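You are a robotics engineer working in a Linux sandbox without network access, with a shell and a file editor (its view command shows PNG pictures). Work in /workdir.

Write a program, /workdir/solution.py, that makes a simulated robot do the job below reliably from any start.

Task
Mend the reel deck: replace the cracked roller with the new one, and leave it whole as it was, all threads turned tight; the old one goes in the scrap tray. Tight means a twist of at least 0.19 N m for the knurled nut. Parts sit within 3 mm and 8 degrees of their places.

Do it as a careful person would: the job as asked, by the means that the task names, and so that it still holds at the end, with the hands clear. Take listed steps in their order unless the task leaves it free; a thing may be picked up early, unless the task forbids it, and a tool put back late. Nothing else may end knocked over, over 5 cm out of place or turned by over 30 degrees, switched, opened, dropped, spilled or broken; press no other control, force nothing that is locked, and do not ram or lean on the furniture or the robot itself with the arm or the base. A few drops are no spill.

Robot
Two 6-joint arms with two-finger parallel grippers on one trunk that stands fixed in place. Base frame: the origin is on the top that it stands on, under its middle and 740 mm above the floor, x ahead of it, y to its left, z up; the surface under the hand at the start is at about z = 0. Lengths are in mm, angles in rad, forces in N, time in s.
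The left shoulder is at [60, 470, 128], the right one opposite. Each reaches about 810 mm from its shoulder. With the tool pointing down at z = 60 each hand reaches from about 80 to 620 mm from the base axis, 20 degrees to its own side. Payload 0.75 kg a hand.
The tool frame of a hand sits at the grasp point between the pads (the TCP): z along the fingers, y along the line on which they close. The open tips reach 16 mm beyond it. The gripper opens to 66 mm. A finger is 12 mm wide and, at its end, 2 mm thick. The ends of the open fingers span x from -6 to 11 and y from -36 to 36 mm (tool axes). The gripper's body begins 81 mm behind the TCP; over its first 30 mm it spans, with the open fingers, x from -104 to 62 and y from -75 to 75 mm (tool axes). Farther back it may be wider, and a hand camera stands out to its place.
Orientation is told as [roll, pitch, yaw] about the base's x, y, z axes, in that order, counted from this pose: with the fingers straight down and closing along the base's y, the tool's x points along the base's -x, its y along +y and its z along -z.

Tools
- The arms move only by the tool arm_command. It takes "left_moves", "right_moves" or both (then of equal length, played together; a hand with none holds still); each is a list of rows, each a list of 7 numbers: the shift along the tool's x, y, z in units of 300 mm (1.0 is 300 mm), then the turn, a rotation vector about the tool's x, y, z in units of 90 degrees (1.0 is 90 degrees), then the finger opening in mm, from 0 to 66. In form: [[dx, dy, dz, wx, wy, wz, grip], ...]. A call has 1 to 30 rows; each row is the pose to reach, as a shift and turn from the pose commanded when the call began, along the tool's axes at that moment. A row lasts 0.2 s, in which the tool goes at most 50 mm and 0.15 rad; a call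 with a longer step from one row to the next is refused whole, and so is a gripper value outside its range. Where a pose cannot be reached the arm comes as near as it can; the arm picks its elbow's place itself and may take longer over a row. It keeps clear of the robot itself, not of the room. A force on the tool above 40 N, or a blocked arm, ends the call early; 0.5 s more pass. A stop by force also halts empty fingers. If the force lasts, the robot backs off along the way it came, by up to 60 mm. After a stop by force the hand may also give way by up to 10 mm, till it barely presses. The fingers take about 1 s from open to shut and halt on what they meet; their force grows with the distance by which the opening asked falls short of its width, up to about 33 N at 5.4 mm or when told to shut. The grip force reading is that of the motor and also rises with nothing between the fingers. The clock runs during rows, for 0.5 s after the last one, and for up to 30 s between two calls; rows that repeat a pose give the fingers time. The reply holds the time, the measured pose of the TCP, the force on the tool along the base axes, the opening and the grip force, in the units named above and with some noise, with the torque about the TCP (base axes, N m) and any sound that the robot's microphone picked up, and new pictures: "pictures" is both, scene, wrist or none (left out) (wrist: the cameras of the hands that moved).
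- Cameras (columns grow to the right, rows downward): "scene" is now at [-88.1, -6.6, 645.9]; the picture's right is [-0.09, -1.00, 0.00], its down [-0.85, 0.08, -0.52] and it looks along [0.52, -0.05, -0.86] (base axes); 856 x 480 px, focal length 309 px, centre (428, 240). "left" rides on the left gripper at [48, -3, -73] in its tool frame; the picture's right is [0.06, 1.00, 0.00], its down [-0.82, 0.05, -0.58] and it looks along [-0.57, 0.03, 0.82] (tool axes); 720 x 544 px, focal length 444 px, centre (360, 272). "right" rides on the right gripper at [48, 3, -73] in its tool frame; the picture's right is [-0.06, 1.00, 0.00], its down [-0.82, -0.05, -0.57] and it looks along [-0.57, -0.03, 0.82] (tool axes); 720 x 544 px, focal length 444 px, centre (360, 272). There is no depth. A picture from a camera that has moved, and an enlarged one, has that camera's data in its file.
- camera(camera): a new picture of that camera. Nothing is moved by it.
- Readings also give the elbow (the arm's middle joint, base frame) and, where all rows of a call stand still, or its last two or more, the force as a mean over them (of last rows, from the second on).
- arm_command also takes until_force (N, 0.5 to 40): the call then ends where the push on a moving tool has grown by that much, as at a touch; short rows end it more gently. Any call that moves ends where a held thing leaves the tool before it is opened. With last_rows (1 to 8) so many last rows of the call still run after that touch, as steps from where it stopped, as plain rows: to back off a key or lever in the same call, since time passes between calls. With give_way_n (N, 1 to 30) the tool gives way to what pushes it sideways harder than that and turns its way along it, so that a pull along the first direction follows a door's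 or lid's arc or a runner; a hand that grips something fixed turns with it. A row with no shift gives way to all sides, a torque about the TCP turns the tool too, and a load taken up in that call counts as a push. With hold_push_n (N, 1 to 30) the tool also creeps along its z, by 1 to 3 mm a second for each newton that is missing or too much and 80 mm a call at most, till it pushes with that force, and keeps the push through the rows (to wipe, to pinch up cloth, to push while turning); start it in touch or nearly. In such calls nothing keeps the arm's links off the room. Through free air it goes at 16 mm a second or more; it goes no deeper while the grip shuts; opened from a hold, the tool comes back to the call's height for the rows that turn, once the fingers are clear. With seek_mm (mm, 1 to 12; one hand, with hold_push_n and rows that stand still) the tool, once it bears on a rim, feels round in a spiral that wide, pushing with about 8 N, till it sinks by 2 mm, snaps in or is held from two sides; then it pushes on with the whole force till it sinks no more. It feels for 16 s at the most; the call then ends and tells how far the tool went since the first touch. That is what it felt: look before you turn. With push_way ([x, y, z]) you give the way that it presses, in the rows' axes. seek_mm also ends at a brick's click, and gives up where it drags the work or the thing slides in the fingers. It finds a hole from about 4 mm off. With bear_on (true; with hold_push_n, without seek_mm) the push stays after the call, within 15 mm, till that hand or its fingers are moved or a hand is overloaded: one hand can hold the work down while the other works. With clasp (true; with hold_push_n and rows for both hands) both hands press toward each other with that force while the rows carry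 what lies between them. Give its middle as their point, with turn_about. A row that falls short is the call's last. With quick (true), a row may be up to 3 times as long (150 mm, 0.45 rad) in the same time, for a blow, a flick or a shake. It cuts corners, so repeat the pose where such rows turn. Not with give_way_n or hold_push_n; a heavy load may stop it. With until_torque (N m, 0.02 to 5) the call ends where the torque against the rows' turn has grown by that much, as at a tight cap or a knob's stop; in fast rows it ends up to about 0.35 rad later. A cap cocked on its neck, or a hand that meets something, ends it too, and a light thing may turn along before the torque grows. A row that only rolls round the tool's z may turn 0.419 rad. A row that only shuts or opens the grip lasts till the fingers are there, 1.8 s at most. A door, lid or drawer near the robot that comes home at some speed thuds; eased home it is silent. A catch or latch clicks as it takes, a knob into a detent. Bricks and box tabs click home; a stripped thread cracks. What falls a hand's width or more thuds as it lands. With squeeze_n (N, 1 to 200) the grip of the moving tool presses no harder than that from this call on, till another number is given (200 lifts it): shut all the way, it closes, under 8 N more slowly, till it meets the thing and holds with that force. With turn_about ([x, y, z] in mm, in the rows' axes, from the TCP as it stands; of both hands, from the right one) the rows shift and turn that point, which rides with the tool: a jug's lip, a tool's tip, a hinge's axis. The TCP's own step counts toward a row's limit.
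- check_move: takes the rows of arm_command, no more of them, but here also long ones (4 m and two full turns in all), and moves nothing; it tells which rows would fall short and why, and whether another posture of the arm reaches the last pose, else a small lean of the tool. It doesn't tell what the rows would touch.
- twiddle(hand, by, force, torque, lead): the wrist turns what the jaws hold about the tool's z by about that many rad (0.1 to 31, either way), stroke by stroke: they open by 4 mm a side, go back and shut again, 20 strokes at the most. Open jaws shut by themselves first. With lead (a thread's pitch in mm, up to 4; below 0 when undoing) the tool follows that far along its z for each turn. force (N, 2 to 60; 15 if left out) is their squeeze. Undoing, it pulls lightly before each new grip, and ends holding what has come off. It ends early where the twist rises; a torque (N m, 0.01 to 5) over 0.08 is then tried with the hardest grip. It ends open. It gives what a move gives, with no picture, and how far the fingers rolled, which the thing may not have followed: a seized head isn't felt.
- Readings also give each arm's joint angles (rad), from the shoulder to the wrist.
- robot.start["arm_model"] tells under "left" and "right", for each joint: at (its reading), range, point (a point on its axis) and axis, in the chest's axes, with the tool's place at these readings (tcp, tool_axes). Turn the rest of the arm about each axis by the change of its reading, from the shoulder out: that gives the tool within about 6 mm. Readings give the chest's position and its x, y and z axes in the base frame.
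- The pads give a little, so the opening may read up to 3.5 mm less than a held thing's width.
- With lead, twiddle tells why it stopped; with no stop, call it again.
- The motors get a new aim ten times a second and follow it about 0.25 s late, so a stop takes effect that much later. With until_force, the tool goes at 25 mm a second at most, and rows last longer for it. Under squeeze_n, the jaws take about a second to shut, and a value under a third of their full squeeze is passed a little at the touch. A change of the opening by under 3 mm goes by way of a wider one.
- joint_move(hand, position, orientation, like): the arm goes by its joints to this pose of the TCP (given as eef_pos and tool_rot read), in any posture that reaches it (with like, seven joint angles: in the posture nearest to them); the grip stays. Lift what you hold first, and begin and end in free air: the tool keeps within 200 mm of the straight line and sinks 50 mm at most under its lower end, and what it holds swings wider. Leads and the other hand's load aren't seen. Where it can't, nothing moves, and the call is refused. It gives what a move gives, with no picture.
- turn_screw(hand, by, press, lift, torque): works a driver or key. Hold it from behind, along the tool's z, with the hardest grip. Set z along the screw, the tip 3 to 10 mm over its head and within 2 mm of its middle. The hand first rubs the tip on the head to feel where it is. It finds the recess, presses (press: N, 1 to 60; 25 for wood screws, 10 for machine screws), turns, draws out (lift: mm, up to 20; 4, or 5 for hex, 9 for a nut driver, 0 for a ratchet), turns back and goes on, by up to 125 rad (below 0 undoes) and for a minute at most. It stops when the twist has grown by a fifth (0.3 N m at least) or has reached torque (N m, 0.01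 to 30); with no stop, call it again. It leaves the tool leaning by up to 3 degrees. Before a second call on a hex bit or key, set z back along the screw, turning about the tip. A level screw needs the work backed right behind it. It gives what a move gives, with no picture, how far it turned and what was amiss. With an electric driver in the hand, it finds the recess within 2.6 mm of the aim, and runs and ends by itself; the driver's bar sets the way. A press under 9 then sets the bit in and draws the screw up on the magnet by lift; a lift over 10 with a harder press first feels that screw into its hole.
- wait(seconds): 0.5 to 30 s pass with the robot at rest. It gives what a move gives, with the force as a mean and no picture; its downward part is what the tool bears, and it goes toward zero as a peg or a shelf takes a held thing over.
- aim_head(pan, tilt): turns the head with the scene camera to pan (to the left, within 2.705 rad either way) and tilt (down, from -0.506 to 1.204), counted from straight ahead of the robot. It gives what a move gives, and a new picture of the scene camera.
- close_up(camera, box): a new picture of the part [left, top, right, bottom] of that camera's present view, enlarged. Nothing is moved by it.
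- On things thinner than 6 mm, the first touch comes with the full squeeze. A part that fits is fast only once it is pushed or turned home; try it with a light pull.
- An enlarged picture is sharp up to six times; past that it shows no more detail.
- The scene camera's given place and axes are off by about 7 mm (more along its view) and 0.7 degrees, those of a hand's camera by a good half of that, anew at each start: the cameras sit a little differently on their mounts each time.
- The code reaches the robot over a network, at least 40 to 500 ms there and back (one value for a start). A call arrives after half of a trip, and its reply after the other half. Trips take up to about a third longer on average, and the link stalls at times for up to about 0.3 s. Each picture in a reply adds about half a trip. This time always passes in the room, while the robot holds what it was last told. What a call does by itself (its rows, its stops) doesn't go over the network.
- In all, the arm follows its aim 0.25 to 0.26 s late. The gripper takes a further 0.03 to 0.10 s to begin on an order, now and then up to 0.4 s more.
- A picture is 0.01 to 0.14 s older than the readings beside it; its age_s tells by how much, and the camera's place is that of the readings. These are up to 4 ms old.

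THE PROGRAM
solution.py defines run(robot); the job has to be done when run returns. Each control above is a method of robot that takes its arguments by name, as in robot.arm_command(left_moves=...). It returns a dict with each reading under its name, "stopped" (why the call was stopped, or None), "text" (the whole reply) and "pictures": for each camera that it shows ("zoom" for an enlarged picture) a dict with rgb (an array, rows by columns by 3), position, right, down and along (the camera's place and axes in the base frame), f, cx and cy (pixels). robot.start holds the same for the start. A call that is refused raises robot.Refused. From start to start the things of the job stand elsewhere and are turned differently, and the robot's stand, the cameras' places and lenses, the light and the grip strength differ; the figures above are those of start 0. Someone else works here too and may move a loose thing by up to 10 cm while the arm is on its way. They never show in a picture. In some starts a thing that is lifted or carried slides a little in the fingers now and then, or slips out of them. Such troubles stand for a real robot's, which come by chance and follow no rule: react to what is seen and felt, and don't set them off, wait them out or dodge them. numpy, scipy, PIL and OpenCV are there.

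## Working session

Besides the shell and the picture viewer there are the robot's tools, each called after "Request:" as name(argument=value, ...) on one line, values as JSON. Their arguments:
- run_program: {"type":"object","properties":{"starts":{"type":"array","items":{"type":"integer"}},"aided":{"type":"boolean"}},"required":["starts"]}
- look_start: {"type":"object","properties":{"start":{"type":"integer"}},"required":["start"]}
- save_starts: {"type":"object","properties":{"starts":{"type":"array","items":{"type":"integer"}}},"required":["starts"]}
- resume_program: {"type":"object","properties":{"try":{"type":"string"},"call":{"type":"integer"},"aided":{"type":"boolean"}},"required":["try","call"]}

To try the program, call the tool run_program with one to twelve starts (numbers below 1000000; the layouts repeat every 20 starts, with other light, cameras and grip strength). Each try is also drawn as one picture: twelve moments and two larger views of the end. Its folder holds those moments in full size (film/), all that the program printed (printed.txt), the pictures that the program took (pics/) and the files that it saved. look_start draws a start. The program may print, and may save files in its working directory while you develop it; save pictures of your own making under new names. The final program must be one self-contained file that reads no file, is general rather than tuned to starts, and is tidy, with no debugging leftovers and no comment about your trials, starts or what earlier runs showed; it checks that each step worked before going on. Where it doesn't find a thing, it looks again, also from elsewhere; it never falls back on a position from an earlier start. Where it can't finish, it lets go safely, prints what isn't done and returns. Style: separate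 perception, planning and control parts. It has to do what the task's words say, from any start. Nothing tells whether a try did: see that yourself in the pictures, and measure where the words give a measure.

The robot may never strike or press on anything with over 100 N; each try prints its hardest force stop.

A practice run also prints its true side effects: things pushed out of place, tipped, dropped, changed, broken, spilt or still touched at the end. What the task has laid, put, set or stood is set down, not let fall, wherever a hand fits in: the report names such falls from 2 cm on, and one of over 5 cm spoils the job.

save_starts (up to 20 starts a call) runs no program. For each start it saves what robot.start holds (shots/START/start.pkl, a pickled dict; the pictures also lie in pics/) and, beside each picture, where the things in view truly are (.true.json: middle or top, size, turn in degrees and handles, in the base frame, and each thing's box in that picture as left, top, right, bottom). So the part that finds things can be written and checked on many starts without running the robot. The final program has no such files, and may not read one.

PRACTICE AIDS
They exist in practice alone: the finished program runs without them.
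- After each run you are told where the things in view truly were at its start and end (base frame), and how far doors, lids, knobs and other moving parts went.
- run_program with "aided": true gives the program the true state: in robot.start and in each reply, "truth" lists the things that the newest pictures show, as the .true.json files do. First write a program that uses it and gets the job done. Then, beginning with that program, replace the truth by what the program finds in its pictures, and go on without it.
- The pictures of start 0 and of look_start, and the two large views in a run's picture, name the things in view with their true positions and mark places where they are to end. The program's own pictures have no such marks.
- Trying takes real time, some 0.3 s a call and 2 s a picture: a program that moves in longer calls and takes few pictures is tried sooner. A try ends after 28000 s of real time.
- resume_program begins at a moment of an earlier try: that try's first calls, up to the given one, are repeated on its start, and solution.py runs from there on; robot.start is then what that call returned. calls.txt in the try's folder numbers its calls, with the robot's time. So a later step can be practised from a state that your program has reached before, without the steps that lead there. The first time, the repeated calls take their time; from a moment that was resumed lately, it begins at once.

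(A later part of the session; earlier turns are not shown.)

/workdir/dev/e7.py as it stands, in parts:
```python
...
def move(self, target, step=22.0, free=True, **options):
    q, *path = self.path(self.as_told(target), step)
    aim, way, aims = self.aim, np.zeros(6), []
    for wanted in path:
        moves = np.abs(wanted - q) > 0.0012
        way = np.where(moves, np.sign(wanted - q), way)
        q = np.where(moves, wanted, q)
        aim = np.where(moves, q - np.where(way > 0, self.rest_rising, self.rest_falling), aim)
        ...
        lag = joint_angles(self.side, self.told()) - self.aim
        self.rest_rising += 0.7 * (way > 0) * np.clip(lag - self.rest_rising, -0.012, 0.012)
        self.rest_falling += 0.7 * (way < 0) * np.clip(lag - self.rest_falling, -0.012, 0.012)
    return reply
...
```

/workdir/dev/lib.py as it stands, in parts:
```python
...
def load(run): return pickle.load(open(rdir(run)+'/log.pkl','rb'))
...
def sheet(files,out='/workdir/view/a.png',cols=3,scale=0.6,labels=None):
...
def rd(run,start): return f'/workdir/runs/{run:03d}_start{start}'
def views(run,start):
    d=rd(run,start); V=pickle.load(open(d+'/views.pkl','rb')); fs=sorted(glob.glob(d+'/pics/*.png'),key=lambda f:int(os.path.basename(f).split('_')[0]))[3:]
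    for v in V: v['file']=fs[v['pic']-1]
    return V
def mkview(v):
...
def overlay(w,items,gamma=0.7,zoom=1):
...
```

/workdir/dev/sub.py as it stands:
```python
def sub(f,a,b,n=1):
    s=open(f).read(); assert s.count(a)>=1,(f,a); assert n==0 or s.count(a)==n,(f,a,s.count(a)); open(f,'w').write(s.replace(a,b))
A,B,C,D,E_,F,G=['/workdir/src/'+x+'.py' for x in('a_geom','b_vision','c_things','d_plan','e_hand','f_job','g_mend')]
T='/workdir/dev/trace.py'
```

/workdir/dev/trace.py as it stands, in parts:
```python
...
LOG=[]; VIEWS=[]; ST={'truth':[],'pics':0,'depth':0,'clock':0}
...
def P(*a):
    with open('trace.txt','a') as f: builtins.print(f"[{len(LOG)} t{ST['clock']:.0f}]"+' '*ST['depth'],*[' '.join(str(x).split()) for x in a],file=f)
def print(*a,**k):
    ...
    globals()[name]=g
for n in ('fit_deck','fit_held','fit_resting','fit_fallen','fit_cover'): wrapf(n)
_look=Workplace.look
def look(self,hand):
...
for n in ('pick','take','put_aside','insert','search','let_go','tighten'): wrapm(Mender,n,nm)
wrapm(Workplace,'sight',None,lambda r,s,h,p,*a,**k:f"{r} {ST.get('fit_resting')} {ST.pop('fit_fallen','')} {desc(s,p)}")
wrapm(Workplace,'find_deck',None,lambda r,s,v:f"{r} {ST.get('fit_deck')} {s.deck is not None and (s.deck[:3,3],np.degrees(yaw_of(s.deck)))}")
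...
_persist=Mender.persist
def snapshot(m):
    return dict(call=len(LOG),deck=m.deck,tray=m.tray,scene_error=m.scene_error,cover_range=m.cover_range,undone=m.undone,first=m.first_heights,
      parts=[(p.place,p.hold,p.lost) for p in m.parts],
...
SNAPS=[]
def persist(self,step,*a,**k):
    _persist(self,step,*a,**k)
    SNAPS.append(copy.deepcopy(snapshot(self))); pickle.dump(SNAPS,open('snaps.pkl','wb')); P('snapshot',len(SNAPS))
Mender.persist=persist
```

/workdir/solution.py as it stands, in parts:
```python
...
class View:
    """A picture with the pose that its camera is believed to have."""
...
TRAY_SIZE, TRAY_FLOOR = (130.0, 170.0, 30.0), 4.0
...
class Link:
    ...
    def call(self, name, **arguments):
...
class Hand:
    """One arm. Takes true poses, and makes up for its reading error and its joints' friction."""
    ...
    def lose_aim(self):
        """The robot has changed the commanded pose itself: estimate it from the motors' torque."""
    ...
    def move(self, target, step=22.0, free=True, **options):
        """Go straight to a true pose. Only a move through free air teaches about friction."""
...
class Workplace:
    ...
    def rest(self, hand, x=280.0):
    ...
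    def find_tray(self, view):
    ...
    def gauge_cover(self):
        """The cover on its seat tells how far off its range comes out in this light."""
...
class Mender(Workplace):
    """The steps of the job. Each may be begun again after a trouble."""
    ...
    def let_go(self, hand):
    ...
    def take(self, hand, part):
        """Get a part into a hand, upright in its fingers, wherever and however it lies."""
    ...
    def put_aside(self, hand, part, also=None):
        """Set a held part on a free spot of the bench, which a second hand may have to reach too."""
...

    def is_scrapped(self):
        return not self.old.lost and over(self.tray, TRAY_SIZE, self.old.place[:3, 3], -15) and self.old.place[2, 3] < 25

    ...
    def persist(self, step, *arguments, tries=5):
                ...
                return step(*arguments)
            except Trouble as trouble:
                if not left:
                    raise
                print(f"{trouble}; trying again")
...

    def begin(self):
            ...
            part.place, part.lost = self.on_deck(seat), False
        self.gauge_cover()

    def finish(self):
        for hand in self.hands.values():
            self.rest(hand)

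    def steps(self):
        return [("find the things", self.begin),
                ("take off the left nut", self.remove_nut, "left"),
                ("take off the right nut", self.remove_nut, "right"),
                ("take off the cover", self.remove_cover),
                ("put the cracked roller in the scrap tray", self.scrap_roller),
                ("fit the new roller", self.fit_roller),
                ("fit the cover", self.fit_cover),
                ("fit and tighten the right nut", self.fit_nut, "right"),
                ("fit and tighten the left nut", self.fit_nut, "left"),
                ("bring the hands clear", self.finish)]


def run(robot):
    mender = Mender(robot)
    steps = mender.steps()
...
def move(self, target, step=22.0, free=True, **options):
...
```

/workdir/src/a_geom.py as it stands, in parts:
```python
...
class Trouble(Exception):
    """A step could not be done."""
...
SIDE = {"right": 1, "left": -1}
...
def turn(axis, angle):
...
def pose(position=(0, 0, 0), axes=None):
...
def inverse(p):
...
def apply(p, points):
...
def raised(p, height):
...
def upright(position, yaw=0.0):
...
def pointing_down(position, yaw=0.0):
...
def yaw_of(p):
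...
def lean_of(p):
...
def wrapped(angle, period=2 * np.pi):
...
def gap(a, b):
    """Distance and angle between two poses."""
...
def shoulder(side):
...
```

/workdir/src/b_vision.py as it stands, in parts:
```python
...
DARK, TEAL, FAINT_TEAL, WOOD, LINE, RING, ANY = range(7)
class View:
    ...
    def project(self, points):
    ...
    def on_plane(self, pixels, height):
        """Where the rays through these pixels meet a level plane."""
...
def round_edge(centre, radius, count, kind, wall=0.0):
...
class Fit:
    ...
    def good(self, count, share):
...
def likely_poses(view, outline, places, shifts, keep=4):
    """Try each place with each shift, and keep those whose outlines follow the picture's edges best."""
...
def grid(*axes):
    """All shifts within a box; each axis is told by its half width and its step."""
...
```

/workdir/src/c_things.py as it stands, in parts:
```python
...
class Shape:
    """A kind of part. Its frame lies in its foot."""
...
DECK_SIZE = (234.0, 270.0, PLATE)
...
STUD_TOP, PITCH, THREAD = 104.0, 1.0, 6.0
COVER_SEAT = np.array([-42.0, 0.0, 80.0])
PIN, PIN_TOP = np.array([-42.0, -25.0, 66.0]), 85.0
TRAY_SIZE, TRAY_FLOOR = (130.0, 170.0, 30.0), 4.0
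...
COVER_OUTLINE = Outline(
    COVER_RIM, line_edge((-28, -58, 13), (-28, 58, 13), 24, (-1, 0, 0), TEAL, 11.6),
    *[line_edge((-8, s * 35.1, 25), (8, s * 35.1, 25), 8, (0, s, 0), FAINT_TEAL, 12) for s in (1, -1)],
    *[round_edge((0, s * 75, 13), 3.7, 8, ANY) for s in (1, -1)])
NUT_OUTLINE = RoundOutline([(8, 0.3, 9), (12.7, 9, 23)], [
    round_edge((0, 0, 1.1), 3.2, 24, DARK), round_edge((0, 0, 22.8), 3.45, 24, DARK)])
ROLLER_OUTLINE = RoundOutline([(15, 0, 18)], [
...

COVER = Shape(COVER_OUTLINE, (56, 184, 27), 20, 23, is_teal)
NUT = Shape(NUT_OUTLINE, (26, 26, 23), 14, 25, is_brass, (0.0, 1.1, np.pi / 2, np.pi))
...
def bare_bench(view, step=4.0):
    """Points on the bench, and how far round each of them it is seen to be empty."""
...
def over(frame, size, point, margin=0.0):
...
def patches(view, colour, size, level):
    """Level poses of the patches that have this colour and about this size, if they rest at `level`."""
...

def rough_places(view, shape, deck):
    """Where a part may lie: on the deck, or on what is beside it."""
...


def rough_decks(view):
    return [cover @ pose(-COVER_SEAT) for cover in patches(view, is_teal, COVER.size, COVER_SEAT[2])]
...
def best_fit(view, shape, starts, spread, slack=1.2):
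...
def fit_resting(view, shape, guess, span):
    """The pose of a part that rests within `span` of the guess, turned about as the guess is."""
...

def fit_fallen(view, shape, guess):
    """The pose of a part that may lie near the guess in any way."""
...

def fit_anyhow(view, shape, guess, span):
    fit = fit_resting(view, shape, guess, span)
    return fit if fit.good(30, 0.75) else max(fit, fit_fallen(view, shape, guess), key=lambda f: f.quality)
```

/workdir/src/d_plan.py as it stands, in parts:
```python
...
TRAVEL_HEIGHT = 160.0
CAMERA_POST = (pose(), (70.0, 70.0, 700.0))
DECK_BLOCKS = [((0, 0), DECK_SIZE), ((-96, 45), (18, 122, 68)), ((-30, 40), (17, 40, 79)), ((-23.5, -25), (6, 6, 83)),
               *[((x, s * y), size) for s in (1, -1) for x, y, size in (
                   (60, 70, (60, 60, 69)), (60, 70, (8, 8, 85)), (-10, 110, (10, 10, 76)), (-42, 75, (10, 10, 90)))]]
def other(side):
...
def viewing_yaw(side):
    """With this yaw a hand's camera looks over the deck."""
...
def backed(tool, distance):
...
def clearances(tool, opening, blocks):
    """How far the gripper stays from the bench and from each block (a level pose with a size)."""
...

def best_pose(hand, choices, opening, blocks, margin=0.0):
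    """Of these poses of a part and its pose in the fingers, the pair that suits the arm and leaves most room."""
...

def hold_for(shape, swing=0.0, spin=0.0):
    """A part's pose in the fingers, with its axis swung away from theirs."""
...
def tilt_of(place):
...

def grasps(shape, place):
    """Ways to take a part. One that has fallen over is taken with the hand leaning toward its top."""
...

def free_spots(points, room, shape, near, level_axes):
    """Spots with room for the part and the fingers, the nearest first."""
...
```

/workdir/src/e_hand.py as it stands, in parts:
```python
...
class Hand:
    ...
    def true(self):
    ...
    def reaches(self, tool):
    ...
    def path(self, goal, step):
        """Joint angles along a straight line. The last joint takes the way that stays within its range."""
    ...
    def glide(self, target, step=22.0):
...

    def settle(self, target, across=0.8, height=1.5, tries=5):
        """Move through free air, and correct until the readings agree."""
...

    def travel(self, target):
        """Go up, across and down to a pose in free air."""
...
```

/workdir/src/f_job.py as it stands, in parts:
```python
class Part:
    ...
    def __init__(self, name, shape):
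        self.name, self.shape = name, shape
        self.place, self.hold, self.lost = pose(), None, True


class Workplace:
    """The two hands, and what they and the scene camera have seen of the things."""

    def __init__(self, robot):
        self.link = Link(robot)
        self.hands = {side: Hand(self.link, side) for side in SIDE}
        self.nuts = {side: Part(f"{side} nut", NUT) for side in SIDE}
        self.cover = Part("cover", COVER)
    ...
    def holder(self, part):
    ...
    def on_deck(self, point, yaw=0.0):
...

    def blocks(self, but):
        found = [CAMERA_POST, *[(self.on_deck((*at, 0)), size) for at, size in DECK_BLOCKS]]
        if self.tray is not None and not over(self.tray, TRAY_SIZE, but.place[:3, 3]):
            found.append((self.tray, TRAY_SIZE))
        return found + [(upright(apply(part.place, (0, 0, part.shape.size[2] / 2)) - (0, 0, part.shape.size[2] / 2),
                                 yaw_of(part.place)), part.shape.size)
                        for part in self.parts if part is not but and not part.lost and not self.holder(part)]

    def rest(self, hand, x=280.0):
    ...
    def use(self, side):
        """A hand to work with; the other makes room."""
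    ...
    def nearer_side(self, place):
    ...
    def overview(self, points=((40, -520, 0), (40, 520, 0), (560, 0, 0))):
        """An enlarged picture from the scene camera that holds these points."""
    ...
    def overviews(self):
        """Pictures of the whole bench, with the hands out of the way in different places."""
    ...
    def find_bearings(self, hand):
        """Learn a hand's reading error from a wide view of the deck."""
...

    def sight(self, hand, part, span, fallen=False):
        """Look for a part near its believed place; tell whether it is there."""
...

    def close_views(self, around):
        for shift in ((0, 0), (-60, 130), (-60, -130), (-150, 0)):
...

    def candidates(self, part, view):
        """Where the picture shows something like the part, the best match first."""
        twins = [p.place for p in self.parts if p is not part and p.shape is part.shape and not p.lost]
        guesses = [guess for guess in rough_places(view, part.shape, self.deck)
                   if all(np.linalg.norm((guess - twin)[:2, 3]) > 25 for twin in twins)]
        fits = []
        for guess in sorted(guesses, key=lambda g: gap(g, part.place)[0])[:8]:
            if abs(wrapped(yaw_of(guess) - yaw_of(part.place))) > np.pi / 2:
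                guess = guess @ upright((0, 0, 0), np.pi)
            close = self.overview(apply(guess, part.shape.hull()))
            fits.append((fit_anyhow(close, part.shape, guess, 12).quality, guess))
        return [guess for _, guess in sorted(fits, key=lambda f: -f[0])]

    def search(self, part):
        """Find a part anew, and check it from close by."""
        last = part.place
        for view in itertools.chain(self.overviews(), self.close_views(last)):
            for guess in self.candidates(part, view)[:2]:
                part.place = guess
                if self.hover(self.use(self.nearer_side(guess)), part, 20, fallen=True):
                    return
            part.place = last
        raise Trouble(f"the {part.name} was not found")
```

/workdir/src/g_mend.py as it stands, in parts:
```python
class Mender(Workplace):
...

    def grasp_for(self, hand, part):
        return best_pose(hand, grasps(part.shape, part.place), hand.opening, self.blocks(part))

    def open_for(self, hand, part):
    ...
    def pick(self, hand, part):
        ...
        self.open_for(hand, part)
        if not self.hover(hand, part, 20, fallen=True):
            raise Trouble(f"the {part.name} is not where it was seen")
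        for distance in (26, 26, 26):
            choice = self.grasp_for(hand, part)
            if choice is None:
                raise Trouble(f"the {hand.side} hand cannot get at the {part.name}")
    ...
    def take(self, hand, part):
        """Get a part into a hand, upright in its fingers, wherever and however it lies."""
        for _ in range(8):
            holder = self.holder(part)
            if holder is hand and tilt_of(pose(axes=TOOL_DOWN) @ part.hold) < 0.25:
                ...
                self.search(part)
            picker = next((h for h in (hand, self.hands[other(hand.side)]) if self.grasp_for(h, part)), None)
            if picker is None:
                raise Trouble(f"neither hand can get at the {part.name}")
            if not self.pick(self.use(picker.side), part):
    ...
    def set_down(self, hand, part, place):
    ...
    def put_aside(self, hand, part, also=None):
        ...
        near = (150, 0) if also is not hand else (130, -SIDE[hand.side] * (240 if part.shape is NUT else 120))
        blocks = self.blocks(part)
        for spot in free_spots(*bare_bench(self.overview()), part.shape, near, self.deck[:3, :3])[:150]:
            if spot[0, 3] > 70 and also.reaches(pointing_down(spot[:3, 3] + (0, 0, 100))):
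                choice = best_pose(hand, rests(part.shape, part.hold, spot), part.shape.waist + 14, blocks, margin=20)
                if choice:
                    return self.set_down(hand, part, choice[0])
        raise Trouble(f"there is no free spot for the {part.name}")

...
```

```bash
cd /workdir && ls runs/013_start9/film | head -20; python3 - <<'E'
exec(open('/workdir/dev/lib.py').read())
fs=sorted(glob.glob('/workdir/runs/013_start9/film/*'))
ims=[np.array(Image.open(f).convert('RGB')) for f in (fs[1],fs[5])]
z=sorted(glob.glob('/workdir/runs/013_start9/pics/*zoom.png'))
print(ims[0].shape,len(z))
sheet(ims+[z[0],z[3]],cols=2,scale=1)
E
```

```text
00_0s.png
01_31s.png
02_57s.png
03_95s.png
04_134s.png
05_172s.png
06_238s.png
07_298s.png
08_411s.png
09_568s.png
10_632s.png
11_728s.png
(400, 640, 3) 18
```

View /workdir/view/a.png

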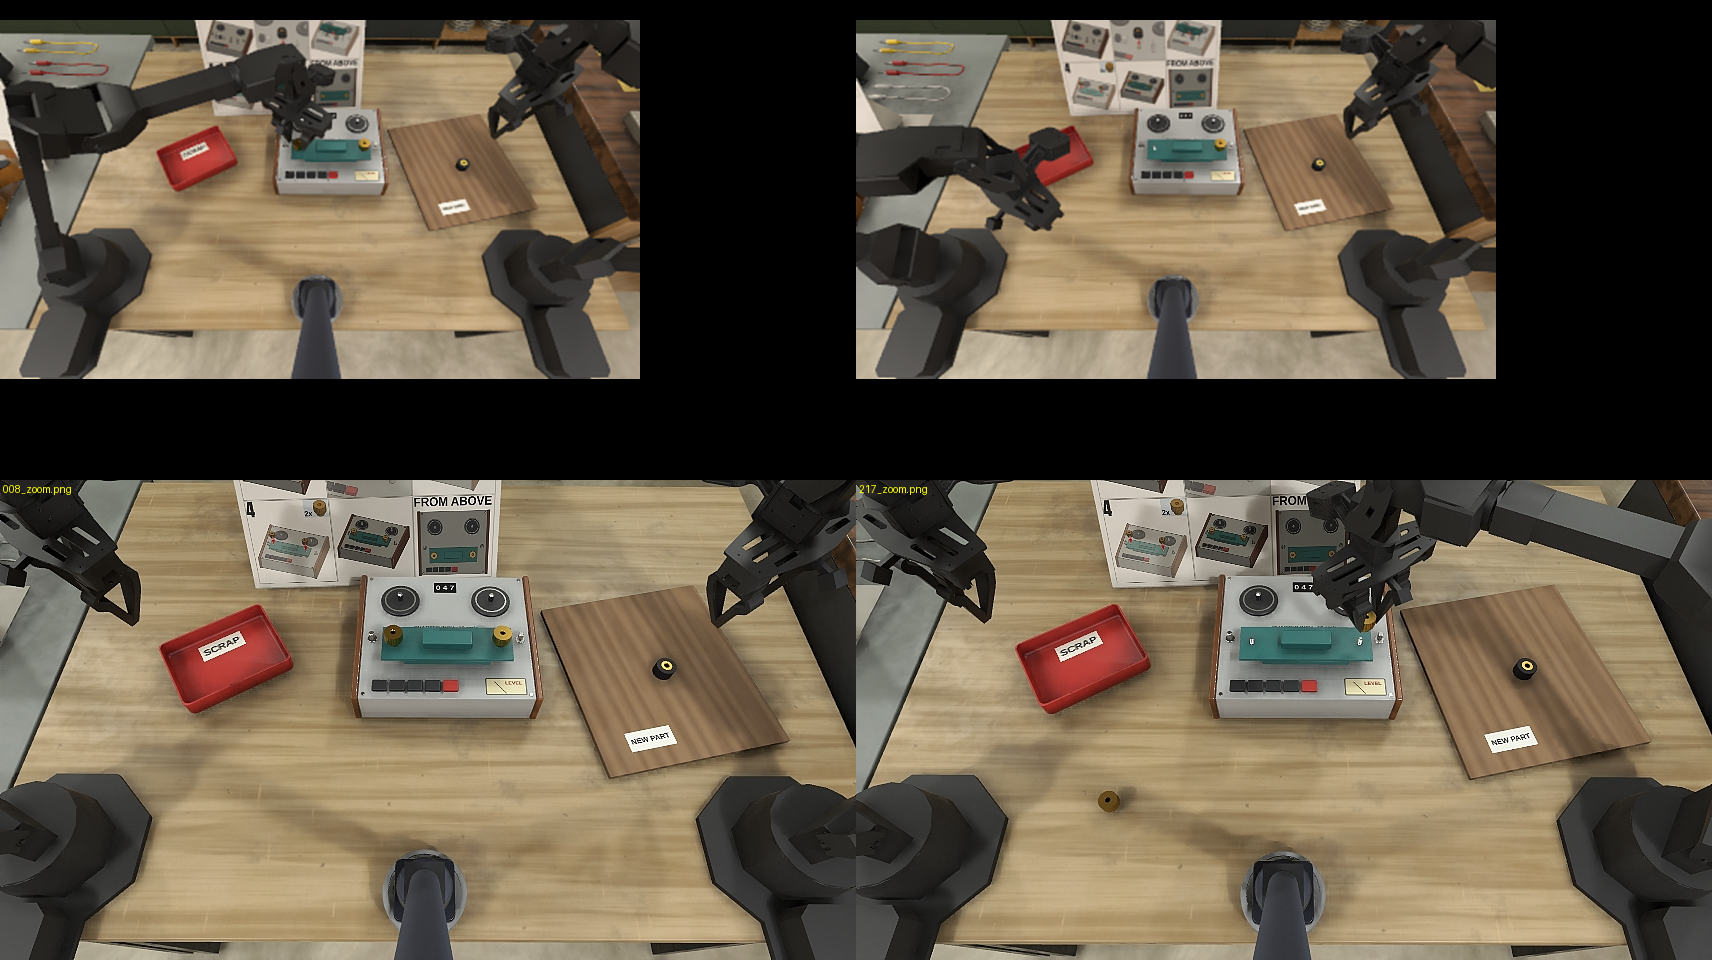

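```bash
cd /workdir && python3 - <<'E'
exec(open('dev/sub.py').read())
sub(C,"round_edge((0, 0, 22.8), 3.45, 24, DARK)","round_edge((0, 0, 22.9), 3.55, 24, DARK)")
sub(C,'''COVER_SEAT = np.array([-42.0, 0.0, 80.0])
''','''COVER_SEAT, COVER_PLATE = np.array([-42.0, 0.0, 80.0]), (56.0, 184.0, 13.0)
''')
s=open(C).read()
a=s.index('def rough_places'); b=s.index('def rough_decks')
s=s[:a]+'''def top_of(block):
    return block[0][2, 3] + block[1][2]


def level_under(point, supports):
    return max([0.0] + [top_of(block) for block in supports if over(*block, point, -12)])


def rough_places(view, shape, supports):
    """Where a part may lie: on one of these blocks, or on the bench where none of them hides it."""
    found = []
    for block in [*supports, (pose(), (np.inf, np.inf, 5.0))]:
        for place in patches(view, shape.colour, shape.size, top_of(block)):
            pixel = view.project(place[:3, 3] + (0, 0, shape.size[2] / 2))
            hidden = any(over(*b, view.on_plane(pixel, top_of(b) + 10), -15) for b in supports if top_of(b) > top_of(block))
            if over(*block, place[:3, 3], 5) and not hidden:
                found.append(place)
    return found


'''+s[b:]
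a=s.index('def fit_fallen')
s=s[:a]+'''def fit_anyhow(view, shape, guess, span):
    """The pose of a part that may lie near the guess in any way."""
    middle = pose(apply(guess, (0, 0, shape.size[2] / 2)))
    fits = [fit_resting(view, shape, guess, span)]
    if not shape.is_round and fits[0].good(30, 0.75):
        return fits[0]
    for up in shape.ups:
        if shape.is_round:
            turns = [turn("z", a) @ turn("y", up) for a in np.arange(0, 2 * np.pi, 0.2 if np.sin(up) > 0.5 else 7)]
        else:
            turns = [turn("z", yaw_of(guess) + a) @ turn("x", b) @ turn("y", up)
                     for a in np.arange(-0.15, 0.16, 0.075) for b in np.arange(-0.3, 0.31, 0.1)]
        places = [middle @ pose(axes=axes) @ pose((0, 0, -shape.size[2] / 2)) for axes in turns]
        starts = likely_poses(view, shape.outline, places, grid((span, 1.5), (span, 1.5), (span, 3)), keep=3)
        fits.append(best_fit(view, shape, starts, (0.15, 0.15, 0.15, 4, 4, 4)))
    best = max(fits, key=lambda f: f.quality)
    return best if best.quality > fits[0].quality + 3 else fits[0]


'''
open(C,'w').write(s)
sub(C,"COVER = Shape(COVER_OUTLINE, (56, 184, 27), 20, 23, is_teal)","COVER = Shape(COVER_OUTLINE, (56, 184, 27), 20, 23, is_teal, (-0.35, 0.0, 0.35))")

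sub(D,'''CAMERA_POST = (pose(), (70.0, 70.0, 700.0))
''','''LEANS, PLUMB = (0.62, 0.74, -0.85, -0.95), (0.01, -0.01)
ROBOT_BLOCKS = [(pose(), (70, 70, 700)), *[(pose(shoulder(side) * (1, 1, 0)), (170, 170, 90)) for side in SIDE]]
''')
s=open(D).read()
a=s.index('def best_pose'); b=s.index('def hold_for')
s=s[:a]+'''def best_pose(hand, choices, opening, blocks, margin=0.0, approach=35.0):
    """Of these poses of a part and its pose in the fingers, the pair that suits the arm and leaves most room."""
    def cost(choice):
        tool = choice[0] @ inverse(choice[1])
        way = [tool, backed(tool, approach)]
        if lean_of(tool) > 0.3:
            way.append(raised(way[1], TRAVEL_HEIGHT - way[1][2, 3]))
        if not all(map(hand.reaches, way)):
            return np.inf
        room = np.min([clearances(p, opening, blocks) for p in way], 0)
        if room[0] < 0 or room[1:].min() < margin:
            return np.inf
        yaw = wrapped(yaw_of(tool) - viewing_yaw(hand.side))
        return 3 * (14 - room).clip(0).sum() + 5 * abs(yaw) + 40 * lean_of(tool)

    costs = [cost(choice) for choice in choices]
    return choices[np.argmin(costs)] if min(costs) < np.inf else None


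'''+s[b:]
a=s.index('def grasps'); b=s.index('def free_spots')
s=s[:a]+'''def spun(shape, place):
    """The poses in which a part looks the same."""
    return [place @ upright((0, 0, 0), a) for a in np.arange(32) * np.pi / 16] if shape.is_round else [place]


def grasps(shape, place, leans=LEANS):
    """Ways to take a part. One that has fallen over is taken with the hand leaning toward its top."""
    if not shape.is_round:
        return [(place, hold_for(shape, spin=spin)) for spin in (np.pi / 2, -np.pi / 2)]
    tilt = tilt_of(place)
    if tilt < 0.6:
        return [(p, hold_for(shape)) for p in spun(shape, place)]
    if tilt > 2.6:
        return [(p, hold_for(shape, np.sign(lean) * np.pi - lean)) for p in spun(shape, place) for lean in leans]
    lying = upright(place[:3, 3], np.arctan2(place[1, 2], place[0, 2])) @ pose(axes=turn("y", tilt))
    return [(lying @ upright((0, 0, 0), np.pi * (lean < 0)), hold_for(shape, np.sign(lean) * tilt - lean))
            for lean in leans]


def rests(shape, hold):
    """The poses in which a held part can be set on the bench as far as the hand leans, the most upright first."""
    if not shape.is_round:
        return [pose()]
    swing = np.arctan2(-hold[0, 2], -hold[2, 2])
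    heights = {0.0: shape.pinch, np.pi / 2: shape.size[0] / 2, np.pi: shape.size[2] - shape.pinch}
    return [pose((0, 0, height), turn("y", np.sign(swing) * tilt)) @ pose((0, 0, -shape.pinch))
            for tilt, height in heights.items() if abs(abs(swing) - tilt) < 1.15]


'''+s[b:]
open(D,'w').write(s)

sub(E_,"+= 0.7 * (way","+= 0.5 * (way",2)
s=open(E_).read()
a=s.index('    def settle'); b=s.index('    def travel')
s=s[:a]+'''    def settle(self, target, across=0.8, height=1.5):
        """Move through free air, and correct until the readings agree. The joints stick, so the bar sinks."""
        for leeway in (1, 1, 1.1, 1.25, 1.5, 1.8, 2.2, 3, 5):
            self.glide(target)
            miss = np.abs(self.true() - target)[:3, 3] / leeway
            if np.hypot(*miss[:2]) < across and miss[2] < height and gap(self.true(), target)[1] < 0.015 * leeway:
                return
        raise Trouble(f"the {self.side} hand does not get to its place")

'''+s[b:]
open(E_,'w').write(s)

sub(F,"found = [CAMERA_POST, *[(self.on_deck((*at, 0)), size) for at, size in DECK_BLOCKS]]","found = ROBOT_BLOCKS + [(self.on_deck((*at, 0)), size) for at, size in DECK_BLOCKS]")
sub(F,'''    def blocks(self, but):
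''','''    def others(self, part):
        return [p for p in self.parts if p is not part and not p.lost and not self.holder(p)]

    def supports(self, part):
        """The blocks that a part may lie on."""
        if part is self.cover:
            return [(self.deck, (*DECK_SIZE[:2], COVER_SEAT[2]))]
        return [(self.deck, DECK_SIZE)] + [(p.place, COVER_PLATE) for p in self.others(part) if p is self.cover]

    def blocks(self, but):
        """What a hand must keep clear of when it goes for a part."""
''')
sub(F,'''        return found + [(upright(apply(part.place, (0, 0, part.shape.size[2] / 2)) - (0, 0, part.shape.size[2] / 2),
                                 yaw_of(part.place)), part.shape.size)
                        for part in self.parts if part is not but and not part.lost and not self.holder(part)]
''','''        return found + [block for part in self.others(but) for block in part.blocks()]
''')
sub(F,'''        self.place, self.hold, self.lost = pose(), None, True
''','''        self.place, self.hold, self.lost = pose(), None, True

    def middle(self):
        return apply(self.place, (0, 0, self.shape.size[2] / 2))

    def blocks(self):
        if self.shape is COVER:
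            return [(self.place, COVER_PLATE), (self.place, COVER_RIDGE)]
        return [(pose(self.middle() - (0, 0, self.shape.size[2] / 2)), self.shape.size)]
''')
sub(C,"COVER_SEAT, COVER_PLATE = np.array([-42.0, 0.0, 80.0]), (56.0, 184.0, 13.0)","COVER_SEAT = np.array([-42.0, 0.0, 80.0])\nCOVER_PLATE, COVER_RIDGE = (56.0, 184.0, 13.0), (24.0, 70.0, 27.0)")
s=open(F).read()
a=s.index('    def sight'); b=s.index('    def close_views')
s=s[:a]+'''    def is_borne(self, part, place):
        """Whether a part in this pose rests on something, and neither floats nor lies within it."""
        hull = apply(place, part.shape.hull())
        supports = self.supports(part)
        highest = max([0.0] + [top_of(block) for block in supports if over(*block, hull.mean(0), 12)])
        return level_under(hull.mean(0), supports) - 14 < hull[:, 2].min() < highest + 24

    def sight(self, hand, part, span, fallen=False):
        """Look for a part near its believed place; tell whether it is there."""
        fit = (fit_anyhow if fallen else fit_resting)(self.look(hand), part.shape, part.place, span)
        part.lost = not (fit.good(25, 0.58) and self.is_borne(part, fit.place))
        if not part.lost:
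            part.place = fit.place
        return not part.lost

    def hover(self, hand, part):
        """Look at a part from above; tell whether it is there."""
        self.find_bearings(hand)
        spot = upright(part.middle() - (0, 0, part.shape.size[2] / 2), yaw_of(part.place))
        for height in (55, 35):
            best = best_pose(hand, grasps(part.shape, raised(spot, height)), hand.opening, self.blocks(part), approach=0)
            if best:
                hand.travel(best[0] @ inverse(best[1]))
                return self.sight(hand, part, 20, fallen=True)
        return False

'''+s[b:]
a=s.index('    def candidates')
s=s[:a]+'''    def candidates(self, part, view):
        """Where the picture shows something like the part, the best match first."""
        taken = [p.middle() for p in self.others(part) if p.shape.is_round and part.shape.is_round]
        guesses = [guess for guess in rough_places(view, part.shape, self.supports(part))
                   if all(np.linalg.norm(guess[:2, 3] - middle[:2]) > 20 for middle in taken)]
        fits = []
        for guess in sorted(guesses, key=lambda g: gap(g, part.place)[0])[:8]:
            if abs(wrapped(yaw_of(guess) - yaw_of(part.place))) > np.pi / 2:
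                guess = guess @ upright((0, 0, 0), np.pi)
            close = self.overview(apply(guess, part.shape.hull()))
            fits.append((fit_anyhow(close, part.shape, guess, 12).quality, guess))
        return [guess for _, guess in sorted(fits, key=lambda f: -f[0])]

    def search(self, part):
        """Find a part anew, and check it from close by."""
        last = part.place
        for view in itertools.chain(self.overviews(), self.close_views(last)):
            for guess in self.candidates(part, view)[:2]:
                part.place = guess
                if self.hover(self.use(self.nearer_side(guess)), part):
                    return
            part.place = last
        raise Trouble(f"the {part.name} was not found")
'''
open(F,'w').write(s)

sub(G,'''    def grasp_for(self, hand, part):
        return best_pose(hand, grasps(part.shape, part.place), hand.opening, self.blocks(part))
''','''    def grasp_for(self, hand, part, leans=LEANS):
        return best_pose(hand, grasps(part.shape, part.place, leans), part.shape.waist + 14, self.blocks(part))
''')
sub(G,"if not self.hover(hand, part, 20, fallen=True):","if not self.hover(hand, part):")
sub(G,'''            choice = self.grasp_for(hand, part)
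''','''            choice = self.grasp_for(hand, part) or self.grasp_for(hand, part, PLUMB)
''')
sub(G,'''            picker = next((h for h in (hand, self.hands[other(hand.side)]) if self.grasp_for(h, part)), None)
            if picker is None:
''','''            hands = hand, self.hands[other(hand.side)]
            picker = next((h for leans in (LEANS, PLUMB) for h in hands if self.grasp_for(h, part, leans)), None)
            if picker is None:
                part.lost = True
''')
sub(G,"for _ in range(8):\n            holder","for _ in range(14):\n            holder")
sub(G,'''        blocks = self.blocks(part)
        for spot in free_spots(*bare_bench(self.overview()), part.shape, near, self.deck[:3, :3])[:150]:
            if spot[0, 3] > 70 and also.reaches(pointing_down(spot[:3, 3] + (0, 0, 100))):
                choice = best_pose(hand, rests(part.shape, part.hold, spot), part.shape.waist + 14, blocks, margin=20)
                if choice:
                    return self.set_down(hand, part, choice[0])
''','''        spots = [spot for spot in free_spots(*bare_bench(self.overview()), part.shape, near, self.deck[:3, :3])[:300]
                 if spot[0, 3] > 70 and also.reaches(pointing_down(spot[:3, 3] + (0, 0, 100)))]
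        for resting, spot in itertools.product(rests(part.shape, part.hold), spots):
            choices = [(turned @ resting, part.hold) for turned in spun(part.shape, spot)]
            choice = best_pose(hand, choices, part.shape.waist + 14, self.blocks(part), margin=20)
            if choice:
                return self.set_down(hand, part, choice[0])
''')
sub(T,"for n in ('fit_deck','fit_held','fit_resting','fit_fallen','fit_cover')","for n in ('fit_deck','fit_held','fit_resting','fit_anyhow','fit_cover')")
sub(T,"ST.pop('fit_fallen','')","ST.pop('fit_anyhow','')")
E
sed -n '/def scrap_roller/,/def fit_part/p' src/g_mend.py | head -5; python3 -c "exec(open('dev/lib.py').read())"; for s in 2 4 6 7 10 11 12; do grep -c "" runs/013_start$s/printed.txt; awk '/insert /{if(n)print nm,n; nm=$0; n=0} /look pic/{n++} /let_go/{if(nm)printf "%s:%d  ", substr(nm,index(nm,"insert")+7),n; nm="";n=0}' runs/013_start$s/printed.txt | tr '\n' ' ' | sed 's/ [0-9] / /g' | cut -c1-250; echo; done
```

```text
    def scrap_roller(self):
        for _ in range(3):
            hand = self.hands[self.nearer_side(self.tray)]
            self.take(hand, self.old)
            for _ in range(3):
268
 right new roller:4   right cover:5   right right nut:4   left left nut:4  

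286
 right new roller:4   [359 t584] insert left cover [413 t647] insert left cover left cover:4   right right nut:5   left left nut:4  

260
 right new roller:4   left cover:4   right right nut:4   left left nut:8  

267
 right new roller:4   right cover:4   right right nut:4   left left nut:5  

253
 right new roller:5   left cover:5   right right nut:4   left left nut:4  

265
 right new roller:4   right cover:4   right right nut:5   left left nut:5  

254
 right new roller:5   left cover:4   right right nut:5   left left nut:5  
```

```bash
cd /workdir && python3 - <<'E'
exec(open('dev/sub.py').read())
s=open(G).read()
a=s.index('    def scrap_roller'); b=s.index('    def is_scrapped')
s=s[:a]+'''    def tray_has_moved(self):
        tray = self.tray
        if not self.find_tray(self.overview()) and not any(map(self.find_tray, self.overviews())):
            raise Trouble("the scrap tray was not found")
        return gap(tray, self.tray)[0] > 15

    def scrap_roller(self):
        for _ in range(3):
            hand = self.hands[self.nearer_side(self.tray)]
            self.take(hand, self.old)
            for _ in range(3):
                hand.travel(pointing_down(self.tray[:3, 3] + (0, 0, TRAVEL_HEIGHT), viewing_yaw(hand.side)))
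                if not self.tray_has_moved():
                    break
            self.set_down(hand, self.old, upright(self.tray[:3, 3] + (0, 0, TRAY_FLOOR), viewing_yaw(hand.side)))
            if self.tray_has_moved():
                self.old.lost = True
            if self.is_scrapped():
                return
        raise Trouble("the cracked roller does not stay in the tray")

'''+s[b:]
open(G,'w').write(s)
sub(G,'''        self.gauge_cover()

    def finish(self):
        for hand in self.hands.values():
            self.rest(hand)
''','''        self.gauge_cover()
        for guess in self.candidates(self.new, self.overview())[:1]:
            self.new.place, self.new.lost = guess, False

    def finish(self):
        if not any(map(self.find_deck, self.overviews())):
            raise Trouble("the closed deck is not seen")

    def give_up(self):
        """Set down what is held, on a free spot or else beside the deck, and lift the hands clear."""
        for hand in self.hands.values():
            with contextlib.suppress(Trouble):
                self.withdraw()
                if hand.load:
                    self.put_aside(hand, hand.load)
            with contextlib.suppress(Trouble):
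                self.rest(hand)
                if hand.load:
                    hand.move(raised(hand.true(), -hand.true()[2, 3]), step=8, free=False, until_force=18)
                    self.let_go(hand)
''')
sub(G,'''        except Trouble as trouble:
            print(f"Stopped''','''        except Trouble as trouble:
            mender.give_up()
            print(f"Stopped''')
sub(T,'''def persist(self,step,*a,**k):
    _persist(self,step,*a,**k)
    SNAPS.append(copy.deepcopy(snapshot(self))); pickle.dump(SNAPS,open('snaps.pkl','wb')); P('snapshot',len(SNAPS))
Mender.persist=persist''','''def snap(self,why):
    SNAPS.append(copy.deepcopy(snapshot(self))); pickle.dump(SNAPS,open('snaps.pkl','wb')); P('snapshot',len(SNAPS),why,'call',len(LOG)+ST.get('base',0))
def persist(self,step,*a,**k):
    _persist(self,step,*a,**k); snap(self,step.__name__)
Mender.persist=persist
_withdraw=Mender.withdraw
def withdraw(self): _withdraw(self); snap(self,'trouble')
Mender.withdraw=withdraw''')
sub(T,"return dict(call=len(LOG),deck","return dict(call=len(LOG)+ST.get('base',0),readings={k:v for k,v in m.link.readings.items() if k!='pictures'},deck")
sub(T,'''f"[{len(LOG)} t{ST['clock']:.0f}]"''','''f"[{len(LOG)+ST.get('base',0)} t{ST['clock']:.0f}]"''')
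E
cat > dev/res.py <<'E'
# res.py RUN START SNAP STEP [call] -> dev/eR.py (resume harness); prints the call to resume from
import sys,pickle,base64
run,start,k,step=map(int,sys.argv[1:5]); d=f'/workdir/runs/{run:03d}_start{start}'
S=pickle.load(open(d+'/snaps.pkl','rb'))[k-1]
if len(sys.argv)>5: S['call']=int(sys.argv[5]); S['stale']=True; S.pop('readings',None)
if 'readings' not in S: S['readings']=[r for n,_,_,r in pickle.load(open(d+'/log.pkl','rb')) if n<=S['call'] and 'left_eef_pos' in r][-1]
open('/workdir/dev/eR.py','w').write(f'''
import base64
_S=pickle.loads(base64.b64decode({base64.b64encode(pickle.dumps(S))!r}))
ST['base']=_S['call']
_init=Mender.__init__
def _restore(m,robot):
    Hand.__init__=lambda h,link,side:None
    _init(m,robot); m.link.readings=_S['readings']
    m.deck,m.tray,m.scene_error,m.cover_range,m.undone,m.first_heights=[_S[k] for k in('deck','tray','scene_error','cover_range','undone','first')]
    for p,(a,b,c) in zip(m.parts,_S['parts']): p.place,p.hold,p.lost=a,b,c
    for s,h in m.hands.items():
        h.__dict__.update(_S['hands'][s]); h.link=m.link; h.load=None if h.load is None else m.parts[h.load]
        if _S.get('stale'): h.lose_aim()
    m.scene=View(m.link.call('camera',camera='scene')['pictures']['scene'])
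    if 'fix' in globals(): fix(m)
Mender.__init__=_restore
_steps=Mender.steps
Mender.steps=lambda m:_steps(m)[{step}:globals().get('LAST',99)]
''')
print(f'{run:03d}_start{start}','call',S['call'])
E
cat > dev/mk.sh <<'E'
#!/bin/bash
# mk.sh -> traced build;  mk.sh final -> clean build;  mk.sh eN eM -> traced + dev/eN.py ...
cd /workdir
if [ "$1" = final ]; then cat src/[a-z]_*.py > solution.py
else cat src/[a-z]_*.py dev/trace.py $(for e in "$@"; do echo dev/$e.py; done) > solution.py; fi
python3 -c "import solution"; wc -l solution.py
E
cat > dev/e8.py <<'E'
LAST=3
def fix(m):
    m.nuts['right'].lost=True; m.hands['right'].opening=0
E
python3 dev/res.py 13 9 2 2 182; dev/mk.sh eR e8
```

```text
013_start9 call 182
1622 solution.py
```

Request:
resume_program(try="013_start9", call=182, aided=true)

```text
start 9: the program ran to its end; ended at 544 s after 94 calls; force stops 0; side effects: none; picture: runs/015_start9/film.png
truly, at the start (base frame, mm): new roller middle [336.0, -370.0, 20.0], turned 135.0 degrees; head cover middle [328.0, -30.0, 94.0], turned -90.0 degrees; knurled nut middle [328.0, 45.0, 104.0], turned -90.0 degrees; knurled nut middle [328.0, -105.0, 104.0], turned -90.0 degrees; scrap tray inside top [357.0, 312.0, 4.0], turned -58.0 degrees; portable reel deck middle [370.0, -30.0, 52.0], turned -90.0 degrees; reel deck leaflet middle [619.0, 92.0, 133.0], turned -87.0 degrees; spares board middle [340.0, -363.0, 6.0], turned -78.0 degrees; scrap tray middle [357.0, 312.0, 15.0], turned -58.0 degrees
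truly, at the end (base frame, mm): new roller middle [336.0, -370.0, 20.0], turned 135.0 degrees; head cover middle [328.0, -30.0, 94.0], turned -90.0 degrees; knurled nut middle [122.0, 233.0, 12.0], turned 118.0 degrees; knurled nut middle [126.0, -319.0, 12.0], turned 141.0 degrees; scrap tray inside top [357.0, 312.0, 4.0], turned -58.0 degrees; spares board middle [340.0, -363.0, 6.0], turned -78.0 degrees; scrap tray middle [357.0, 312.0, 15.0], turned -58.0 degrees; portable reel deck middle [370.0, -30.0, 52.0], turned -90.0 degrees; reel deck leaflet middle [619.0, 92.0, 133.0], turned -87.0 degrees
```

```bash
cd /workdir && cut -c1-260 runs/015_start9/trace.txt
```

```text
[183 t0] take right right nut
[183 t0]  search right nut
[187 t344]   candidates -> [array([ 250., -189., 5.])]
[189 t350]   look pic4 tcp [-62.61 -67.49 185.42] Fz -6.8 deck 74/82 d[3.78 9.32 0.12] 3.35deg
[192 t356]    look pic5 tcp [-124.25 -163.43 86.02] Fz 5.0
[192 t356]   sight -> True 52/74 86/110 (6.7s) right nut at [-113.46 -170.03 23.01] tilt 178.5 | T [257.0, -201.0, 12.0] err [-0.2 1. -0.5] yaw -83.0 tilt 180
[192 t356]  pick right right nut
[195 t366]    look pic6 tcp [-112.85 -170.12 80.32] Fz -0.1
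[195 t366]   sight -> True 101/128 101/128 (6.8s) right nut at [-113.32 -169.35 21.83] tilt 179.0 | T [257.0, -201.0, 12.0] err [-0.1 1.6 -1.7] yaw -83.0 tilt 180
[199 t383]    look pic7 tcp [ -99.94 -187.21 40.82] Fz 4.4
[199 t383]   sight -> True 92/125 right nut at [-107.08 -164.03 29.2 ] tilt 177.6 | T [257.0, -201.0, 12.0] err [6.4 7.1 5.7] yaw -83.0 tilt 180
[201 t386]    look pic8 tcp [-103.54 -186.11 47.02] Fz -3.5
[201 t386]   sight -> True 79/124 right nut at [-105.81 -165.22 27.11] tilt 177.9 | T [257.0, -201.0, 12.0] err [7.6 6. 3.6] yaw -83.0 tilt 180
[206 t394]   pull -> True Fz -9.4
[208 t396]   look pic9 tcp [-103.04 -174.11 49.12] Fz -9.6 held 54/89 [ 8.37 -0.62 0.39] [-32.5 1.6] w24.8 right nut at [-105.13 -167.36 53.67] tilt 176.3 | T [259.0, -202.0, 39.0] err [6.5 5. 3.2] yaw -84.0 tilt 179
[208 t396]  put_aside right right nut
[209 t396]   set_down right nut [ 114.27 -242.72 13. ] yaw 0.20
[214 t412]    look pic11 tcp [-255.52 -215.81 35.42] Fz 4.9 held 49/72 [7.24 0.16 1.11] [-29.2 -1.2] w24.8 right nut at [-258.69 -216.26 28.84] tilt 94.0 | T [110.0, -235.0, 28.0] err [12.7 -9.6 0. ] yaw -62.0 tilt 92
[216 t417]    let_go right
[219 t421]     look pic12 tcp [-292.41 -222.83 39.32] Fz -9.5
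[219 t421]    sight -> True 62/112 63/91 right nut at [-260.2 -220.4 16.55] tilt 95.3 | T [108.0, -236.0, 13.0] err [ 13.1 -12.7 2.5] yaw -74.0 tilt 90
[219 t421]  pick right right nut
[224 t435]    look pic13 tcp [-247.52 -220.6 85.42] Fz 6.5
[224 t435]   sight -> True 47/98 67/99 (6.7s) right nut at [-274.43 -208.6 13.47] tilt 88.0 | T [108.0, -236.0, 13.0] err [-1.3 0.3 0.9] yaw -74.0 tilt 90
[228 t449]    look pic14 tcp [-239.13 -200.5 44.62] Fz 5.1
[228 t449]   sight -> True 67/99 right nut at [-273.64 -201.81 16.24] tilt 88.1 | T [108.0, -236.0, 13.0] err [-0.5 6.9 3.6] yaw -74.0 tilt 90
[233 t463]    look pic15 tcp [-231.73 -192.79 41.22] Fz 4.4
[233 t463]   sight -> True 60/85 right nut at [-274.56 -199.67 19.08] tilt 89.2 | T [108.0, -236.0, 13.0] err [-1.4 9. 6.2] yaw -74.0 tilt 90
[237 t470]   pull -> True Fz -7.2
[239 t472]   look pic16 tcp [-253.83 -194.4 52.42] Fz -9.0 held 46/62 [-8.82 -0.14 20.99] [38. 0.4] w24.8 right nut at [-275.04 -199.32 45.75] tilt 91.7 | T [106.0, -234.0, 38.0] err [0.2 7.3 7.4] yaw -74.0 tilt 90
[239 t472]  put_aside right right nut
[240 t472]   set_down right nut [ 108. -184. 0.] yaw 1.37
[245 t486]    look pic18 tcp [-266.06 -151.71 36.62] Fz 3.6 held 39/52 [-2.05 -0.21 25.62] [19.7 0.5] w24.8 right nut at [-268.97 -166.86 16.07] tilt 21.4 | T [104.0, -190.0, 24.0] err [-2.2 -2.7 2.8] yaw 87.0 tilt 3
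[247 t491]    let_go right
[250 t495]     look pic19 tcp [-259.16 -139.51 58.92] Fz -6.5
[250 t495]    sight -> True 62/62 69/69 right nut at [-264.66 -154.23 0.99] tilt 5.4 | T [107.0, -182.0, 12.0] err [-1.8 -1.2 0.4] yaw 86.0 tilt 0
[250 t495]  pick right right nut
[254 t504]    look pic20 tcp [-264.45 -154.61 82.02] Fz 6.4
[254 t504]   sight -> True 81/86 85/86 (6.9s) right nut at [-261.64 -152.48 -1.28] tilt 0.9 | T [107.0, -182.0, 12.0] err [ 1.2 -0.5 -1.8] yaw 86.0 tilt 0
[256 t513]    look pic21 tcp [-261.46 -152.41 50.92] Fz 7.0
[256 t513]   sight -> True 74/85 right nut at [-261.46 -152.88 -0.69] tilt 0.4 | T [107.0, -182.0, 12.0] err [ 1.5 -0.9 -1.2] yaw 86.0 tilt 0
[264 t525]   pull -> True Fz -8.8
[266 t527]   look pic22 tcp [-261.25 -154.51 51.72] Fz -8.7 held 56/60 [ 0.29 -0.43 25.41] [0.4 0.9] w24.4 right nut at [-261.08 -155.15 26.32] tilt 1.5 | T [108.0, -184.0, 38.0] err [ 0.7 -1. -0.2] yaw 86.0 tilt 0
[266 t527] put_aside right right nut
[267 t527]  set_down right nut [ 128. -312. 0.] yaw 1.57
[271 t536]   look pic24 tcp [-244.78 -287. 42.82] Fz 6.4 held 45/59 [ 0.27 -0.63 25.19] [0.7 1.5] w24.4 right nut at [-244.38 -287.38 17.63] tilt 1.0 | T [127.0, -319.0, 29.0] err [-1.6 1.5 0.1] yaw 142.0 tilt 1
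[273 t540]   let_go right
[276 t543]    look pic25 tcp [-244.48 -286.1 64.02] Fz -8.7
[276 t543]   sight -> True 80/86 80/86 right nut at [-246.16 -286.51 -1.07] tilt 1.0 | T [126.0, -319.0, 12.0] err [-2.3 2.4 -1.6] yaw 141.0 tilt 0
[276 t543] snapshot 1 remove_nut call 276
[276 t543] ## Done: take off the right nut.
```

```bash
cd /workdir && cat > /tmp/a.py <<'E'
exec(open('/workdir/dev/lib.py').read())
d=rd(15,9); print(sorted(os.listdir(d+'/pics'))[:8])
E
python3 /tmp/a.py; python3 - <<'E'
s=open('/workdir/dev/lib.py').read()
s=s.replace("key=lambda f:int(os.path.basename(f).split('_')[0]))[3:]\n","key=lambda f:int(os.path.basename(f).split('_')[0]))\n    fs=[f for f in fs if not os.path.basename(f).startswith('000_')]\n")
s+='''
def show(V,half=80,zoom=3,cols=4):
    ims=[];labs=[]
    for v in V:
        w=mkview(v); sh=globals()[v['args'][0]]
        o=overlay(w,[(w,sh.outline,v['place'])],zoom=zoom,gamma=.6); h=int(half*zoom)
        u,vv=np.round(w.project(apply(v['place'],(0,0,12)))*zoom).astype(int); o=cv2.copyMakeBorder(o,h,h,h,h,cv2.BORDER_CONSTANT)
        u=np.clip(u,0,o.shape[1]-2*h); vv=np.clip(vv,0,o.shape[0]-2*h)
        ims.append(o[vv:vv+2*h,u:u+2*h]); labs.append(f"{os.path.basename(v['file'])} p{v['pic']} {v['fn']} {v['found']}/{v['shown']}")
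    sheet(ims,cols=cols,scale=1,labels=labs)
'''
open('/workdir/dev/lib.py','w').write(s)
E
cat > /tmp/a.py <<'E'
exec(open('/workdir/dev/lib.py').read())
V=views(15,9); last={}
for v in V:
    if v['args'][0]=='NUT': last[v['pic']]=v
show([last[k] for k in (7,8,9,11,12,13,14,15,16,18,19,20)],half=110,zoom=2)
E
python3 /tmp/a.py
```

```text
['221_scene.json', '221_scene.png', '224_zoom.json', '224_zoom.png', '225_zoom.json', '225_zoom.png', '227_right.json', '227_right.png']
```

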